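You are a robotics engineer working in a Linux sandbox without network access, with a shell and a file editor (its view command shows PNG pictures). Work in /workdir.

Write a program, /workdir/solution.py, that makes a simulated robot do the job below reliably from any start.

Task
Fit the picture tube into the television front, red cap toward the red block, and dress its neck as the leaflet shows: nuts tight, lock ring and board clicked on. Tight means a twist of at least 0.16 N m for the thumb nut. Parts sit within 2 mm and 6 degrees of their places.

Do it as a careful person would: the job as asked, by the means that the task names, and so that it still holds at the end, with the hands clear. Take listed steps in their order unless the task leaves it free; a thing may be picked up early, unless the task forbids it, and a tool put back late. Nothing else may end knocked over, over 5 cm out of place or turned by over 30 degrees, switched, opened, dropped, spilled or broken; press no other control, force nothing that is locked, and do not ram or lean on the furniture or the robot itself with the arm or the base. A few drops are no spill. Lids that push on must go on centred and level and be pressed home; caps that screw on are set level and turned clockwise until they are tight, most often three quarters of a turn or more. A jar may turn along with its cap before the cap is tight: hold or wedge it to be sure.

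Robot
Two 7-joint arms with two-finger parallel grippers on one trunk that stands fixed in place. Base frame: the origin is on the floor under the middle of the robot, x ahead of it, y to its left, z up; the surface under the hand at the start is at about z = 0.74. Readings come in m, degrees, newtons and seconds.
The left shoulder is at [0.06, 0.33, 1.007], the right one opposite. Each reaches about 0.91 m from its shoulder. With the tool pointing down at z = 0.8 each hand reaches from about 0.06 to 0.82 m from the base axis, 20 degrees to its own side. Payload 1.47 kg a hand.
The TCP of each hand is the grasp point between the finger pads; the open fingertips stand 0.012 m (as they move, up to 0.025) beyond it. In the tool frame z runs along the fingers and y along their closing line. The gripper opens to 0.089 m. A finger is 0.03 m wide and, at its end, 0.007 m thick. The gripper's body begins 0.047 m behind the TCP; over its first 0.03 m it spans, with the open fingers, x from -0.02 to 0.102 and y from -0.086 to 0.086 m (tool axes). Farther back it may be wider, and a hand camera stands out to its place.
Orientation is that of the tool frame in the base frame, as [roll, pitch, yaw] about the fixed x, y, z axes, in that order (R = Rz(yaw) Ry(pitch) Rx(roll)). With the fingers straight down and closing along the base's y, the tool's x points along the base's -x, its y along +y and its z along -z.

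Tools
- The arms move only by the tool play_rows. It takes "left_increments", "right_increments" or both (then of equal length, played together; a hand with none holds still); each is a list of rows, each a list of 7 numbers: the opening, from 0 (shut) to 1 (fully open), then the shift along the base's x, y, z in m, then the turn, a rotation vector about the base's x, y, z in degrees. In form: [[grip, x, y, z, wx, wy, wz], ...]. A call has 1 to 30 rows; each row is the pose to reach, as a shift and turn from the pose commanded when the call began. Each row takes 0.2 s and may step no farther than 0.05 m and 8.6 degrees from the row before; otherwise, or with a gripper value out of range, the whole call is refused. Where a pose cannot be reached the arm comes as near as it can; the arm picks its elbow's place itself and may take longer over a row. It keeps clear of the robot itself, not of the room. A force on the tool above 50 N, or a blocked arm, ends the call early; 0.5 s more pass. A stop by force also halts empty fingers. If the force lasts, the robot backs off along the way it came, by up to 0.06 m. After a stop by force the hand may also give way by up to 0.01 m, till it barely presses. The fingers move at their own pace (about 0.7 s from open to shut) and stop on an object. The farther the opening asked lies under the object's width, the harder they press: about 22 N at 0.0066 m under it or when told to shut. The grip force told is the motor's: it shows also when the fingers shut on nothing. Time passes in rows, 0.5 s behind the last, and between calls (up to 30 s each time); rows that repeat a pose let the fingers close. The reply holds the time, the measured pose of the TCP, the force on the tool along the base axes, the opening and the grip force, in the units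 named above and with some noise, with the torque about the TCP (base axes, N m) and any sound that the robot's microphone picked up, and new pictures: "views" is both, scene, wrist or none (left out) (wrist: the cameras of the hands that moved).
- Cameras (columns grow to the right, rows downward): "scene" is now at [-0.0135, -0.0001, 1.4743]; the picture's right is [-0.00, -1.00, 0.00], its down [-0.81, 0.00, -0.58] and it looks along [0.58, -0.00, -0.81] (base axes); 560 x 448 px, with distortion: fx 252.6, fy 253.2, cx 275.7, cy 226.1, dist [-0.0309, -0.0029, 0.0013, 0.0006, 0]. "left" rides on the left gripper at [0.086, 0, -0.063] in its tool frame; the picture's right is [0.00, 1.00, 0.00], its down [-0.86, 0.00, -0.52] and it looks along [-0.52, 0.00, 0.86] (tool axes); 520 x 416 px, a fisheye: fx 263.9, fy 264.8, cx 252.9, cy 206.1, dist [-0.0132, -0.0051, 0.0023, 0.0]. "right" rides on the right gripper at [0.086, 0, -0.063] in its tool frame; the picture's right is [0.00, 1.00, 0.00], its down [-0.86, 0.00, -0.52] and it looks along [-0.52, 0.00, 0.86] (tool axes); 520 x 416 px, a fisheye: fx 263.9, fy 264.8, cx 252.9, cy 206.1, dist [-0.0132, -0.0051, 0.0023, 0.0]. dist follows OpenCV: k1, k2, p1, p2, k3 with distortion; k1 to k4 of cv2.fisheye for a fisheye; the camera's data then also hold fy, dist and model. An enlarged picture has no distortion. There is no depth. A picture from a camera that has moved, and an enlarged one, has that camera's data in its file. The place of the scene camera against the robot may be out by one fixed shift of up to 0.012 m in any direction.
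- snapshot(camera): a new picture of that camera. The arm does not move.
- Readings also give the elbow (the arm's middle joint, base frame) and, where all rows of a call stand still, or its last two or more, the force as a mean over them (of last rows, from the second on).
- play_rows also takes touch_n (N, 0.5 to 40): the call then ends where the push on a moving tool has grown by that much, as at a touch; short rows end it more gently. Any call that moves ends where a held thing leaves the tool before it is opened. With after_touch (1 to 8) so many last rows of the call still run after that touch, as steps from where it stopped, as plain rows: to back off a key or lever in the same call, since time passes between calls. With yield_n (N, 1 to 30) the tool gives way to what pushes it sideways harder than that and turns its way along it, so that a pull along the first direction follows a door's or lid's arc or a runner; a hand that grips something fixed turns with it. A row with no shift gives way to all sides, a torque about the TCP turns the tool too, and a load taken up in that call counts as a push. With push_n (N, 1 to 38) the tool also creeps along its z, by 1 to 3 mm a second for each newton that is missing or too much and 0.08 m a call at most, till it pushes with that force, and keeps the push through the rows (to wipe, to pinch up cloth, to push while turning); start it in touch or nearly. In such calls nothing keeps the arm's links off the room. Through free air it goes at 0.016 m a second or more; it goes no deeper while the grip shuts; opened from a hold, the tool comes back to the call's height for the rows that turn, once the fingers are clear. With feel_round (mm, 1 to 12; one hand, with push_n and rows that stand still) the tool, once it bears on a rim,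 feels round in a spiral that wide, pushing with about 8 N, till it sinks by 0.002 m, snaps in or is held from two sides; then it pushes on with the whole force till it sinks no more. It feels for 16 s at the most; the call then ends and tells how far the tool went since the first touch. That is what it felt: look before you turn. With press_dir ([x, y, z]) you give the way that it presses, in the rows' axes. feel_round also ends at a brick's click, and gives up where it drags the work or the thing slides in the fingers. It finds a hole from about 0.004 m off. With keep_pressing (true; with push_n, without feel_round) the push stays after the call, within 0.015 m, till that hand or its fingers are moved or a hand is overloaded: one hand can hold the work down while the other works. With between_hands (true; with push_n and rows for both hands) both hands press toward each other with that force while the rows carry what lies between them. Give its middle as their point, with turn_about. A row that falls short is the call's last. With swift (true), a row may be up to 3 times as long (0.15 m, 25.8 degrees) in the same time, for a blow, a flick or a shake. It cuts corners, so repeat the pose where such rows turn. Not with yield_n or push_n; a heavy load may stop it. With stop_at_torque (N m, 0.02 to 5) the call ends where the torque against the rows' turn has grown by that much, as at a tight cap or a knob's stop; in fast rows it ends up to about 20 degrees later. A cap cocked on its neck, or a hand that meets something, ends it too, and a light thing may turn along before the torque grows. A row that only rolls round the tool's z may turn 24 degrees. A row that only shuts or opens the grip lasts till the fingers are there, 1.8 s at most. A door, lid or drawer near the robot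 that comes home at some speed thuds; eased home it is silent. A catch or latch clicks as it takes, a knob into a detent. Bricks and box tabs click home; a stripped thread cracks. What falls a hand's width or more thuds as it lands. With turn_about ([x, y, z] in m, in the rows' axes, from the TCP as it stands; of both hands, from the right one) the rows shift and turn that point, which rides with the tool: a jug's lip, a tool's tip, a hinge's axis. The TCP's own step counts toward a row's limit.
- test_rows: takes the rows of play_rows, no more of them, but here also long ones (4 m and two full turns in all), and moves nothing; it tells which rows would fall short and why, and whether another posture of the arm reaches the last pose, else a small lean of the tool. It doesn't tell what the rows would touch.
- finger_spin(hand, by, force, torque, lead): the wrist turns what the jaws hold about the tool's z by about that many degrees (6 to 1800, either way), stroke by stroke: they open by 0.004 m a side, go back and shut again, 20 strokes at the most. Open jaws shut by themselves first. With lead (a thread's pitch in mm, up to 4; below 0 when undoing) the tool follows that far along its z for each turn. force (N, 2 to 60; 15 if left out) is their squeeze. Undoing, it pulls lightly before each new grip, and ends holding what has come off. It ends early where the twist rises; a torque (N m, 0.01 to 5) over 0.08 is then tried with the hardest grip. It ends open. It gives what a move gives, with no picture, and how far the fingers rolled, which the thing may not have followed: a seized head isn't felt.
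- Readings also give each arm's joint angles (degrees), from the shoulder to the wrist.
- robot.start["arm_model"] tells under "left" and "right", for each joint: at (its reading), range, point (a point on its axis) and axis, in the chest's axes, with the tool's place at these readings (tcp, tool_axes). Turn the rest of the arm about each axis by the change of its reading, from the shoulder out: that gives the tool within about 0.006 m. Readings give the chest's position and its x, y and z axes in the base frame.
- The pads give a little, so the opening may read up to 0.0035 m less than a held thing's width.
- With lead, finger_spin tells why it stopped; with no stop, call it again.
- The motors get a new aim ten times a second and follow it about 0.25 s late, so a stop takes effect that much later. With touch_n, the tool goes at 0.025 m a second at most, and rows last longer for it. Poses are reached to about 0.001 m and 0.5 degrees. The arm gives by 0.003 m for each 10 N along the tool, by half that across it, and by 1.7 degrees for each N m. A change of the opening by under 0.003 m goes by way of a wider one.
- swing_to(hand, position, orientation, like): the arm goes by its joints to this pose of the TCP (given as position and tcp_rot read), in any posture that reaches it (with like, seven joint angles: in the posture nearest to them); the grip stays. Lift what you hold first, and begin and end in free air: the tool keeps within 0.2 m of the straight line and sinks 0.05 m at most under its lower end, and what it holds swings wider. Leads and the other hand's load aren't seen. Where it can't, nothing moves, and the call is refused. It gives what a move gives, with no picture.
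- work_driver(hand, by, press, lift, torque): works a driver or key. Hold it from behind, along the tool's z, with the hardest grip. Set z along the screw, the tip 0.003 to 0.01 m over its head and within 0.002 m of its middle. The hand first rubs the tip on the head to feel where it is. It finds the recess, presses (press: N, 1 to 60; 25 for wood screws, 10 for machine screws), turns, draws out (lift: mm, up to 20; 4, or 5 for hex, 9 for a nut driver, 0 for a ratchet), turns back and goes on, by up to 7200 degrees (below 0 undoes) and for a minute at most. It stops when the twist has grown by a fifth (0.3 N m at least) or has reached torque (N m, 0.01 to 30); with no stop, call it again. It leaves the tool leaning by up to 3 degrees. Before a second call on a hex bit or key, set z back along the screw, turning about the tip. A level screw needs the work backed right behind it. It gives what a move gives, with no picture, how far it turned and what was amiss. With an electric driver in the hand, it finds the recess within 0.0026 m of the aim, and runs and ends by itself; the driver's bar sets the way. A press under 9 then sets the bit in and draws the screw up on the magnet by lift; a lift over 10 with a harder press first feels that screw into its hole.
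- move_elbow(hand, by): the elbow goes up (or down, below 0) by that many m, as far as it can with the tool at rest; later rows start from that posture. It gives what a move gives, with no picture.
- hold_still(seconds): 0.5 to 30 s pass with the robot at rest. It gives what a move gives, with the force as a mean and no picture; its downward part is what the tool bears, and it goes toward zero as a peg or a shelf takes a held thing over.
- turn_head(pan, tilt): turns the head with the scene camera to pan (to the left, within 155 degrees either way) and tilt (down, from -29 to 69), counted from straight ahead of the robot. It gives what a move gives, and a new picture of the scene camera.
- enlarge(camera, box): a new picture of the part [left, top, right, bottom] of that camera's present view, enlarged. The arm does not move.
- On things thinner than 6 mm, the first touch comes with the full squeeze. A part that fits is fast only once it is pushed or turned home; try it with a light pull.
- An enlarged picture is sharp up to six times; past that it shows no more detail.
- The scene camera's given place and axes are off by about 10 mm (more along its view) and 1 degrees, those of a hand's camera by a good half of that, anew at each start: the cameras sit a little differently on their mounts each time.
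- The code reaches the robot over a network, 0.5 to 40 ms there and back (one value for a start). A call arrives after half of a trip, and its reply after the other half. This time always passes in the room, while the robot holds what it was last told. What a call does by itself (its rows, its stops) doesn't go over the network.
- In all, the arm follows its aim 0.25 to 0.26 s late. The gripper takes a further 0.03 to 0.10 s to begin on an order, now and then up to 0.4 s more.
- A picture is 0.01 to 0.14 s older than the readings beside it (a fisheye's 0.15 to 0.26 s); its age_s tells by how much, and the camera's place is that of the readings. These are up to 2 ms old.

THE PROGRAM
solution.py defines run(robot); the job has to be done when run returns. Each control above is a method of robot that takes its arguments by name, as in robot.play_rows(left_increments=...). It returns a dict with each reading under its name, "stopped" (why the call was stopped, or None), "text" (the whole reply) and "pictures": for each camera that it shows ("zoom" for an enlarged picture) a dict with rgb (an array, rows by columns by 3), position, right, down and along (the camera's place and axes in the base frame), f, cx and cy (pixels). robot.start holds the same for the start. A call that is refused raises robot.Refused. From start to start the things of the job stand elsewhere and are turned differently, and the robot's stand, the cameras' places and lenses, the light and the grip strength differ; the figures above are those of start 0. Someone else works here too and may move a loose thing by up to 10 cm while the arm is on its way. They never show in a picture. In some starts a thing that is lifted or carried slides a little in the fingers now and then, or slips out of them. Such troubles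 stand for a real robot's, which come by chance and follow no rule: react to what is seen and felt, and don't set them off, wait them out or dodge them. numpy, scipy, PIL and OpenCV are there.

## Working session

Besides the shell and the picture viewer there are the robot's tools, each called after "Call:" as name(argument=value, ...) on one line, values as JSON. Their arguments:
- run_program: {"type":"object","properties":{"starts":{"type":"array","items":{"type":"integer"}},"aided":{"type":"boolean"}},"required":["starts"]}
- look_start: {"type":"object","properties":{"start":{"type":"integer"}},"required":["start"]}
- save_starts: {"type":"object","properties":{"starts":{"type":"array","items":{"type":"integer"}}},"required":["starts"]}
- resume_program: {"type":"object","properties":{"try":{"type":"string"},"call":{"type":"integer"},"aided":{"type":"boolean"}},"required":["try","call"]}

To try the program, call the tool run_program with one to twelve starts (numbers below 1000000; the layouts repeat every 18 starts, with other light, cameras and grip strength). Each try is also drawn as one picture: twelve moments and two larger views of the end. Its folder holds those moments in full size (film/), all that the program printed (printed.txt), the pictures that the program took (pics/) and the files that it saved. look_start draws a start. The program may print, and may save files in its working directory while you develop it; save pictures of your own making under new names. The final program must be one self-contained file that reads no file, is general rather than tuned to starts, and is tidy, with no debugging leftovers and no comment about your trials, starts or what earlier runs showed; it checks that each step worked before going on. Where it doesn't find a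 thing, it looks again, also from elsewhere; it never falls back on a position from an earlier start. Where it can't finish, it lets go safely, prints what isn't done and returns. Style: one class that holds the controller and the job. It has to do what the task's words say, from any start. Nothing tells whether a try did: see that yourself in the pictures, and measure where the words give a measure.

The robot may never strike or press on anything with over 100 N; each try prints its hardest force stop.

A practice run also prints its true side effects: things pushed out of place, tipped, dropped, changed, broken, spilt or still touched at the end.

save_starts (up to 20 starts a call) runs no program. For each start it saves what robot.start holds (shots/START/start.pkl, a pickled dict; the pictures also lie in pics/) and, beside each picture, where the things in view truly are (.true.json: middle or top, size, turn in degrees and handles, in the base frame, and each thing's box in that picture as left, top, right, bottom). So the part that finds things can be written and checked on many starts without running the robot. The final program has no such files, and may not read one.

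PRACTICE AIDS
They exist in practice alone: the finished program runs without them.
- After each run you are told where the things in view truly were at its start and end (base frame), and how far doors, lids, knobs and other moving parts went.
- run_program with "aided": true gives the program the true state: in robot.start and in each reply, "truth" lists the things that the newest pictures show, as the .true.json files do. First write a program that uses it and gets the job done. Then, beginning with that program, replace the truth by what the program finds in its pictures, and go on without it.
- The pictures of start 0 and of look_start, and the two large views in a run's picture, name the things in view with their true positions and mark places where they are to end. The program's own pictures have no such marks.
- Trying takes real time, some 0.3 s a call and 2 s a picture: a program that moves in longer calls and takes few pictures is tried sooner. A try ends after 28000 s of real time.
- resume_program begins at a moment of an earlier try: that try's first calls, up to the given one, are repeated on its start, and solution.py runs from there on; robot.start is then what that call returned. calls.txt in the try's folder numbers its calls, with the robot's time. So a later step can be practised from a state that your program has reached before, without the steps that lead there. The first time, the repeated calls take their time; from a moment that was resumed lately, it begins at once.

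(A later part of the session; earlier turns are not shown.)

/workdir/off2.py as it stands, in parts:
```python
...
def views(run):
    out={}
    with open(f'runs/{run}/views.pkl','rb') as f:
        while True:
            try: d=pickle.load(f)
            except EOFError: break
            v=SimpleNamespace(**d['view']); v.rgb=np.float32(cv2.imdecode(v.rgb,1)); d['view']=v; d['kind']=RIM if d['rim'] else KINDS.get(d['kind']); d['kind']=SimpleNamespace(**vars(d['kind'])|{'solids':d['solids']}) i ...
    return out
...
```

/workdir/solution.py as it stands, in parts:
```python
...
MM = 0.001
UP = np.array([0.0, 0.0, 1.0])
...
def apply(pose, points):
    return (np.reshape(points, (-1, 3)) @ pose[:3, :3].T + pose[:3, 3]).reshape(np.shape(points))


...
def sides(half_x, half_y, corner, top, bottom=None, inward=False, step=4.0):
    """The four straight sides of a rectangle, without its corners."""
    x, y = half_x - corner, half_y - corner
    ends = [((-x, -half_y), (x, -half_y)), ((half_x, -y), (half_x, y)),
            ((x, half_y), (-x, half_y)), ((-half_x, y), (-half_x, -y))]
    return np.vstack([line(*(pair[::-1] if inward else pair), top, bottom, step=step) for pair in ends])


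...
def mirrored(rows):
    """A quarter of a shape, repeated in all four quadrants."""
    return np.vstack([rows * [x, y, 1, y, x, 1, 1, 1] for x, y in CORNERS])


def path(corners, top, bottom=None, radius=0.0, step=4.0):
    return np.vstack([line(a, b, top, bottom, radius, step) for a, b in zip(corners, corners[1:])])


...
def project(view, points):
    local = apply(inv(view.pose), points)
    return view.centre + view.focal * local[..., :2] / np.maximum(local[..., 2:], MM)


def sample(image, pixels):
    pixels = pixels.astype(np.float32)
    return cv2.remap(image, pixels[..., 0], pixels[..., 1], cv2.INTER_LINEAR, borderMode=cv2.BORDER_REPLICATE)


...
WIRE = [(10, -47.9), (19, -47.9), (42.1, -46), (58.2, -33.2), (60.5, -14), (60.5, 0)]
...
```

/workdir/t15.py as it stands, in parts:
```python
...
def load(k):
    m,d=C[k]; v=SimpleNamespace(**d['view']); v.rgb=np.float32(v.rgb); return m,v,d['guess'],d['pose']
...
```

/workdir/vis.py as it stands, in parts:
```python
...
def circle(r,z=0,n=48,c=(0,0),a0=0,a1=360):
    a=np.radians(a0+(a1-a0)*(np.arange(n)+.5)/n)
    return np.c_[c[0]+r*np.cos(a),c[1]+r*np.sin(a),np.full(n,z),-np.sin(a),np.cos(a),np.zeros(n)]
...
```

Call:
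resume_program(try="039_start140", call=483, aided=true)

```text
start 140: the program ran to its end; ended at 1366 s after 153 calls; force stops 0; side effects: none; picture: runs/041_start140/film.png
truly, at the start (base frame, m): television front middle [0.51, 0.075, 0.764], turned -90.0 degrees; picture tube middle [0.53, 0.335, 0.839], turned -90.0 degrees; degaussing coil middle [0.609, -0.364, 0.754], turned 157.0 degrees; deflection yoke middle [0.644, -0.212, 0.781], turned 96.0 degrees; purple magnet ring middle [0.385, -0.18, 0.756], turned 0.0 degrees; purple magnet ring middle [0.46, -0.25, 0.756], turned 0.0 degrees; red magnet ring middle [0.46, -0.11, 0.756], turned 0.0 degrees; red magnet ring middle [0.385, -0.25, 0.756], turned 0.0 degrees; blue magnet ring middle [0.46, -0.32, 0.756], turned 0.0 degrees; blue magnet ring middle [0.385, -0.11, 0.756], turned 0.0 degrees; spacer ring middle [0.46, -0.18, 0.756], turned -90.0 degrees; thumb nut middle [0.384, 0.425, 0.757], turned -90.0 degrees; thumb nut middle [0.371, 0.344, 0.757], turned 0.0 degrees; thumb nut middle [0.385, 0.305, 0.757], turned -90.0 degrees; thumb nut middle [0.385, 0.234, 0.757], turned -33.0 degrees; lock ring middle [0.385, -0.32, 0.753], turned -90.0 degrees
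truly, at the end (base frame, m): television front middle [0.519, 0.086, 0.764], turned -92.0 degrees; picture tube middle [0.518, 0.086, 0.843], turned -92.0 degrees; degaussing coil middle [0.52, 0.087, 0.789], turned -92.0 degrees; deflection yoke middle [0.518, 0.086, 0.859], turned 103.0 degrees; purple magnet ring middle [0.518, 0.087, 0.866], turned 95.0 degrees; purple magnet ring middle [0.518, 0.087, 0.869], turned 95.0 degrees; red magnet ring middle [0.48, 0.003, 0.757], turned 20.0 degrees; red magnet ring middle [0.518, 0.087, 0.872], turned 95.0 degrees; blue magnet ring middle [0.46, -0.32, 0.756], turned 0.0 degrees; blue magnet ring middle [0.385, -0.11, 0.756], turned 0.0 degrees; spacer ring middle [0.46, -0.18, 0.756], turned -90.0 degrees; thumb nut middle [0.45, 0.006, 0.783], turned 169.0 degrees; thumb nut middle [0.455, 0.17, 0.783], turned -34.0 degrees; thumb nut middle [0.582, 0.001, 0.783], turned -132.0 degrees; thumb nut middle [0.587, 0.165, 0.783], turned -68.0 degrees; lock ring middle [0.385, -0.32, 0.753], turned -90.0 degrees
Traceback (most recent call last):
  File "solution.py", line 1605, in run
    try: d.install(*d.todo[0])
         ~~~~~~~~~^^^^^^^^^^^^
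  File "solution.py", line 1576, in install
    s.p('=====',kind.name,place); h=super().install(kind,place)
                                    ~~~~~~~~~~~~~~~^^^^^^^^^^^^
  File "solution.py", line 1454, in install
    move = self.fetch(kind, seats)
  File "solution.py", line 1440, in fetch
    self.rescue(thing, hemmed_in=misses % 3 == 0)
    ~~~~~~~~~~~^^^^^^^^^^^^^^^^^^^^^^^^^^^^^^^^^^
  File "solution.py", line 1247, in rescue
    pose = self.locate(thing)
  File "solution.py", line 1602, in locate
    if d.state['t']>t0+330: raise RuntimeError('enough')
                            ^^^^^^^^^^^^^^^^^^^^^^^^^^^^
RuntimeError: enough
```

```bash
cd /workdir; cat runs/041_start140/log.txt | cut -c1-200; grep -A2 "touch_n" runs/041_start140/moves.txt | cut -c1-230
```

```text
1002.5   see#1 television front sc 0.00 kept (1.47 0.18 0.00 y-0.7 t0.0) 0.85 free (0.00 0.00 0.00 y-0.0 t0.0) 0.85 FREE @ 510.1 73.4 746.6 y-90.8 t0.0
1006.6   see#2 television front sc 0.00 kept (-0.02 0.17 0.00 y-0.1 t0.0) 0.87 free (0.00 0.00 0.00 y0.0 t0.0) 0.87 FREE @ 510.2 73.4 746.6 y-90.8 t0.0
1006.6 neck [[-0.61, -1.17, 0.0], [-1.11, -1.03, 0.0]]
1006.6 ===== red ring (0, 0, 127)
1013.4   search red ring 1.19 475 -18 | 0.82 441 77 | 0.71 463 -330 | 0.71 385 -114 | 0.68 463 -186 | 0.57 437 120
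1026.3   elbow right [ -4  31  56  85 -26  77  16] > [  8  24  36  86 -15  74   9] 
1031.6   TRI#3 red ring 0.81 472.1 -17.3 757.8 y-161.3 t21.6 slant 22 low 3.7
1031.6     coloured 0.89
1031.6   righting None 3.2s
1031.6   righting ('left', 'cost 10.7', '472.1 -16.7 779.3 y-120.0 t0.0', 'tw -80', 'w 40.8', 'end 19') 2.8s
1072.1   elbow right [-79 -56  78 103  54  92  70] > [-84 -11 110 108  11  68  99] 
1082.7   TRI#6 red ring 0.80 471.9 -16.9 757.5 y-161.9 t21.3 slant 21 low 3.5
1082.7     coloured 0.88
1082.7   righting None 3.0s
1082.7   righting ('left', 'cost 12.1', '472.5 -14.8 780.7 y-110.0 t15.0', 'tw -70', 'w 45.9', 'end 5') 2.6s
1109.8   elbow left [ 56  23 -22 114  34  44 -98] > [ 56  23 -22 114  34  44 -98] 
1118.3   elbow right [-148   55  144  131  -28   97    4] > [-169   46  153  133  -18   90   -8] 
1134.3   TRI#9 red ring 0.81 472.0 -17.0 757.7 y19.9 t21.9 slant 22 low 3.5
1134.3     coloured 0.89
1134.3   righting None 2.8s
1134.3   righting ('left', 'cost 12.4', '472.0 -16.4 777.3 y-70.0 t0.0', 'tw -30', 'w 54.7', 'end 20') 2.5s
1166.2   elbow right [-149   55  144  131  -28   96    4] > [-170   45  154  133  -18   89   -9] 
1182.2   TRI#12 red ring 0.76 468.0 -13.4 757.0 y-160.6 t19.4 slant 19 low 3.6
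1182.2     coloured 0.84
1182.2   righting None 2.6s
1182.2   righting ('right', 'cost 12.3', '466.6 -9.0 776.6 y110.0 t15.0', 'tw 72', 'w 54.7', 'end -3') 2.2s
1217.9   TRI#15 red ring 0.70 461.8 -12.3 757.1 y18.5 t18.5 slant 18 low 4.0
1217.9     coloured 0.83
1217.9   righting ('right', 'cost 12.0', '463.4 -16.2 776.6 y110.0 t15.0', 'tw 72', 'w 54.6', 'end -32') 3.5s
1235.2   elbow right [-115  -21  147  120   38   44 -104] > [-133  -18  166  121   29   40  -98] 
1255.3   TRI#18 red ring 0.62 484.2 0.3 756.3 y21.5 t18.6 slant 19 low 3.1
1255.3     coloured 0.78
1255.3   righting None 3.6s
1255.3   righting ('left', 'cost 12.4', '484.2 0.8 778.7 y-100.0 t0.0', 'tw -62', 'w 49.1', 'end 18') 2.7s
1288.3   search red ring 1.16 483 0 | 0.98 618 110 | 0.75 450 90 | 0.71 385 -114 | 0.71 463 -330 | 0.68 463 -186
1307.2   TRI#21 red ring 0.60 481.3 1.8 755.9 y20.2 t18.0 slant 18 low 3.0
1307.2     coloured 0.68
1307.2   righting None 3.7s
1307.2   righting ('left', 'cost 9.4', '481.3 2.2 777.5 y-120.0 t0.0', 'tw -82', 'w 40.9', 'end 16') 2.8s
1344.4   TRI#24 red ring 0.59 481.3 1.8 755.5 y19.5 t18.7 slant 19 low 2.4
1344.4     coloured 0.69
1344.4   righting None 3.5s
1344.4   righting ('left', 'cost 14.4', '481.3 2.2 777.0 y-120.0 t0.0', 'tw -82', 'w 40.9', 'end 17') 2.8s
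1053.5 left n24 {'touch_n': 4.0} at 472.3 -16.6 815.5 y-120.1 t0.1 err [ 0.2  0.1 36.2] F [-0.6, -0.7, 0.6] M [0.02, 0.02, 0.03] w 50.9 J 53 25 -14 111 8 45 -86  stopped in row 3 (left hand): the force on the tool changed by as mu
1055.0 left n3  at 471.9 -16.6 815.4 y-120.1 t0.1 err [-0.4  0.  -0.1] F [-0.8, -0.1, -0.5] M [0.0, -0.01, -0.03] w 0.0 J 53 25 -14 111 8 45 -86  
1056.2 left n1  at 472.2 -16.7 815.3 y-120.1 t0.1 err [-0.1 -0.1 -0.2] F [0.1, 0.2, 1.1] M [-0.03, 0.03, 0.01] w 56.3 J 53 25 -14 111 8 45 -86  
--
1104.4 left n24 {'touch_n': 4.0} at 472.2 -14.9 817.3 y-109.7 t14.9 err [-0.3 -0.1 36.6] F [-0.1, 0.5, 0.7] M [0.03, 0.02, 0.0] w 56.3 J 56 24 -22 115 34 44 -99  stopped in row 3 (left hand): the force on the tool changed by as mu
1106.1 left n3  at 472.5 -15.1 817.3 y-109.8 t15.0 err [ 0.3 -0.2  0. ] F [-0.1, 0.0, -0.3] M [0.01, 0.01, 0.01] w 0.2 J 56 24 -22 115 34 44 -99  
1107.4 left n1  at 472.4 -15.1 817.4 y-109.8 t15.0 err [ 0.2 -0.2  0.1] F [0.2, 0.4, 0.1] M [-0.02, -0.01, 0.0] w 56.7 J 56 24 -22 115 34 44 -99  
--
1154.6 left n24 {'touch_n': 4.0} at 472.2 -16.6 812.9 y-70.3 t0.3 err [ 0.2 -0.2 35.6] F [-0.9, 1.0, 0.6] M [0.02, 0.02, -0.01] w 64.6 J 46 24 -6 112 3 44 -32  stopped in row 4 (left hand): the force on the tool changed by as much
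1156.1 left n3  at 472.6 -16.1 812.8 y-70.1 t0.0 err [ 0.4  0.5 -0.1] F [-0.6, 0.0, 0.0] M [0.0, -0.02, -0.03] w 0.0 J 46 24 -6 112 4 44 -32  
1157.2 left n1  at 473.0 -16.9 814.4 y-70.1 t0.3 err [ 0.8 -0.3  1.5] F [0.2, -0.8, 1.8] M [-0.02, 0.07, 0.01] w 57.1 J 46 24 -6 112 3 44 -32  
--
1193.6 right n26 {'touch_n': 4.0} at 465.6 -8.6 815.9 y110.8 t15.1 err [-1.   0.4 39.3] F [-1.1, -0.3, 1.4] M [-0.01, 0.06, -0.01] w 64.7 J -108 -28 148 111 1 51 -68  stopped in row 3 (right hand): the force on the tool changed by
1195.1 right n3  at 465.9 -9.6 815.7 y110.5 t14.9 err [ 0.3 -1.  -0.2] F [-0.3, -0.4, -0.3] M [-0.01, -0.04, 0.04] w 0.2 J -108 -28 148 111 1 51 -68  
1196.2 right n1  at 465.8 -9.1 816.9 y110.4 t15.2 err [ 0.2 -0.5  1. ] F [0.6, 0.5, 2.5] M [0.05, 0.08, -0.02] w 56.6 J -107 -28 148 111 1 51 -68  
--
1228.9 right n25 {'touch_n': 4.0} at 463.7 -17.1 809.4 y109.7 t15.1 err [ 0.3 -0.9 32.8] F [-0.3, 0.5, 1.4] M [0.02, 0.02, 0.02] w 64.7 J -116 -23 148 120 40 44 -106  stopped in row 6 (right hand): the force on the tool changed by
1230.6 right n3  at 464.4 -17.8 814.6 y110.0 t15.2 err [ 0.7 -0.7  5.2] F [-3.2, -3.7, 10.3] M [0.04, 0.15, 0.02] w 0.0 J -116 -22 148 120 40 44 -106  
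1232.6 right n1  at 464.3 -18.0 814.7 y110.0 t15.2 err [ 0.6 -0.9  5.3] F [0.0, -0.3, 0.8] M [0.01, 0.01, 0.01] w 56.7 J -116 -22 148 120 40 44 -106  
--
1276.8 left n24 {'touch_n': 4.0} at 485.0 0.8 814.0 y-99.9 t0.3 err [ 0.8  0.  35.3] F [0.3, 0.8, 1.1] M [0.04, 0.05, 0.03] w 58.5 J 48 25 -12 111 7 45 -67  stopped in row 3 (left hand): the force on the tool changed by as much as
1278.3 left n3  at 484.6 0.8 813.7 y-100.0 t0.1 err [-0.4  0.  -0.3] F [0.2, -0.1, 0.0] M [0.0, 0.03, -0.03] w 0.1 J 48 25 -12 112 7 44 -67  
1279.4 left n1  at 484.9 0.9 814.8 y-100.0 t0.1 err [-0.1  0.1  0.8] F [1.1, 1.4, 1.2] M [0.05, 0.05, -0.02] w 56.7 J 48 25 -12 112 7 44 -67  
--
1324.5 left n25 {'touch_n': 4.0} at 480.9 1.8 815.5 y-119.9 t0.2 err [-0.4 -0.4 38. ] F [-0.2, 0.3, 2.0] M [0.04, 0.05, -0.02] w 50.9 J 65 27 -29 112 18 46 -94  stopped in row 3 (left hand): the force on the tool changed by as muc
1326.0 left n3  at 480.2 1.7 815.5 y-120.0 t0.2 err [-0.7 -0.1  0. ] F [0.7, -0.9, 0.1] M [-0.01, -0.02, 0.03] w 0.0 J 65 26 -29 113 17 45 -94  
1327.5 left n1  at 480.5 1.4 815.6 y-120.0 t0.3 err [-0.4 -0.4  0.1] F [-0.3, 0.7, 0.2] M [-0.02, -0.01, -0.01] w 57.5 J 65 26 -29 112 18 45 -94  
--
1361.5 left n25 {'touch_n': 4.0} at 481.4 2.9 815.8 y-120.0 t0.2 err [ 0.1  0.7 38.8] F [-0.6, 0.8, 1.7] M [0.07, 0.04, -0.04] w 51.5 J 69 28 -34 112 21 47 -97  stopped in row 3 (left hand): the force on the tool changed by as muc
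1363.0 left n3  at 480.6 2.4 815.2 y-120.2 t0.6 err [-0.8 -0.5 -0.6] F [-0.3, -0.8, 0.4] M [-0.04, 0.04, 0.02] w 0.3 J 69 27 -34 113 21 45 -96  
1364.1 left n1  at 481.0 2.4 815.5 y-120.1 t0.4 err [-0.4 -0.5 -0.3] F [-1.0, 0.5, -0.4] M [0.03, 0.0, 0.01] w 56.7 J 69 27 -34 112 21 46 -97  
```

```bash
cd /workdir && cat off2.py | head -40; cat > t40.py <<'E'
import pickle,cv2,numpy as np
from types import SimpleNamespace
import solution as S
from solution import *
f=open('runs/041_start140/views.pkl','rb'); V=[]
while True:
    try: V.append(pickle.load(f))
    except EOFError: break
out=[]
for r in V[:2]:
    v=SimpleNamespace(**r['view']); v.rgb=cv2.imdecode(v.rgb,1)
    row=[]
    for z in (14,30.3):
        g=np.stack(np.meshgrid(np.arange(-110,110,.3),np.arange(95,-95,-.3),z),-1)[:,:,0]
        im=sample(v.rgb,project(v,apply(r['pose'],g*MM)))[...,::-1].copy()
        pts=(sides(28,5,0,14,step=2)+[0,-73,0,0,0,0,0,0]) if z==14 else mirrored(path(WIRE,30,radius=3.6,step=2))
        pts=pts[:,:3]+pts[:,7:]*np.cross(pts[:,3:6],UP)+([0,0,0] if z==14 else [-.9,-1.1,0])
        for x,y,_ in pts: cv2.circle(im,(int((x+110)/.3),int((95-y)/.3)),1,(255,255,0),-1)
        row.append(im)
    out.append(np.hstack(row))
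cv2.imwrite('pics/m.png',np.vstack(out))
E
python t40.py
```

```text
import pickle,sys,time,numpy as np,cv2
from meas import sheet
exec(''.join(open('src/'+f).read() for f in['10_head.py','20_parts.py','30_see.py','40_move.py','50_job.py']))
np.set_printoptions(precision=2,suppress=True,linewidth=200)
A=TelevisionAssembler.__new__(TelevisionAssembler)
def _d(p): return '%.1f %.1f %.1f y%.1f t%.1f'%(*(p[:3,3]*1000),heading(p[:,0]),tilt(p))
def _r(a,b):
    q=inv(a)@b; return '(%.2f %.2f %.2f y%.1f t%.1f)'%(*(q[:3,3]*1000),heading(q[:,0]),tilt(q))
def note(view,kind,guess,score,kept,ks,free,fs,pose): print('   ',kind.name,'sc %.2f'%score,'kept',_r(guess,kept),'%.2f'%ks,'free',_r(kept,free),'%.2f'%fs,'FREE' if pose is free else '','@',_d(pose))
A.note=note
KINDS={k.name:k for k in[FRONT,TUBE,NUT,COIL,YOKE,*MAGNETS,SPACER,LOCK,BOARD]}
def views(run):
    out={}
    with open(f'runs/{run}/views.pkl','rb') as f:
        while True:
            try: d=pickle.load(f)
            except EOFError: break
            v=SimpleNamespace(**d['view']); v.rgb=np.float32(cv2.imdecode(v.rgb,1)); d['view']=v; d['kind']=RIM if d['rim'] else KINDS.get(d['kind']); d['kind']=SimpleNamespace(**vars(d['kind'])|{'solids':d['solids']}) if 'solids' in d else d['kind']; out[d['n']]=SimpleNamespace(**d)
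    return out
def draw(v,kind,pose,text='',W=520):
    S=W/max(v.rgb.shape[:2])
    im=cv2.resize(np.uint8(255*(v.rgb/255)**0.7),None,fx=S,fy=S,interpolation=cv2.INTER_AREA)
    m=A.match(v,kind,pose,2.5) if pose is not None and kind is not None else None
    if m is not None:
        for q,o,w in zip(project(v,apply(pose,m.points)),m.offset,m.weight):
            q=(q+0.5)*S-0.5
            cv2.circle(im,(int(q[0]*16),int(q[1]*16)),16,(0,255,0) if abs(o)<1.2 and w>0.2 else (255,0,255),-1,cv2.LINE_AA,4)
    cv2.putText(im,text,(5,18),0,0.55,(255,255,0),2)
    return im
if __name__=='__main__':
    W=int(sys.argv[1]); ims=[]
    for a in sys.argv[2:]:
        run,idx=a.split(':'); V=views(run)
        for part_ in idx.split(','):
            lo,*hi=map(int,part_.split('-'))
            for i in range(lo,(hi or [lo])[0]+1): ims.append(draw(V[i].view,V[i].kind,V[i].pose,f'{run[4:]} {i}',W))
    sheet(ims,1560//W)
```

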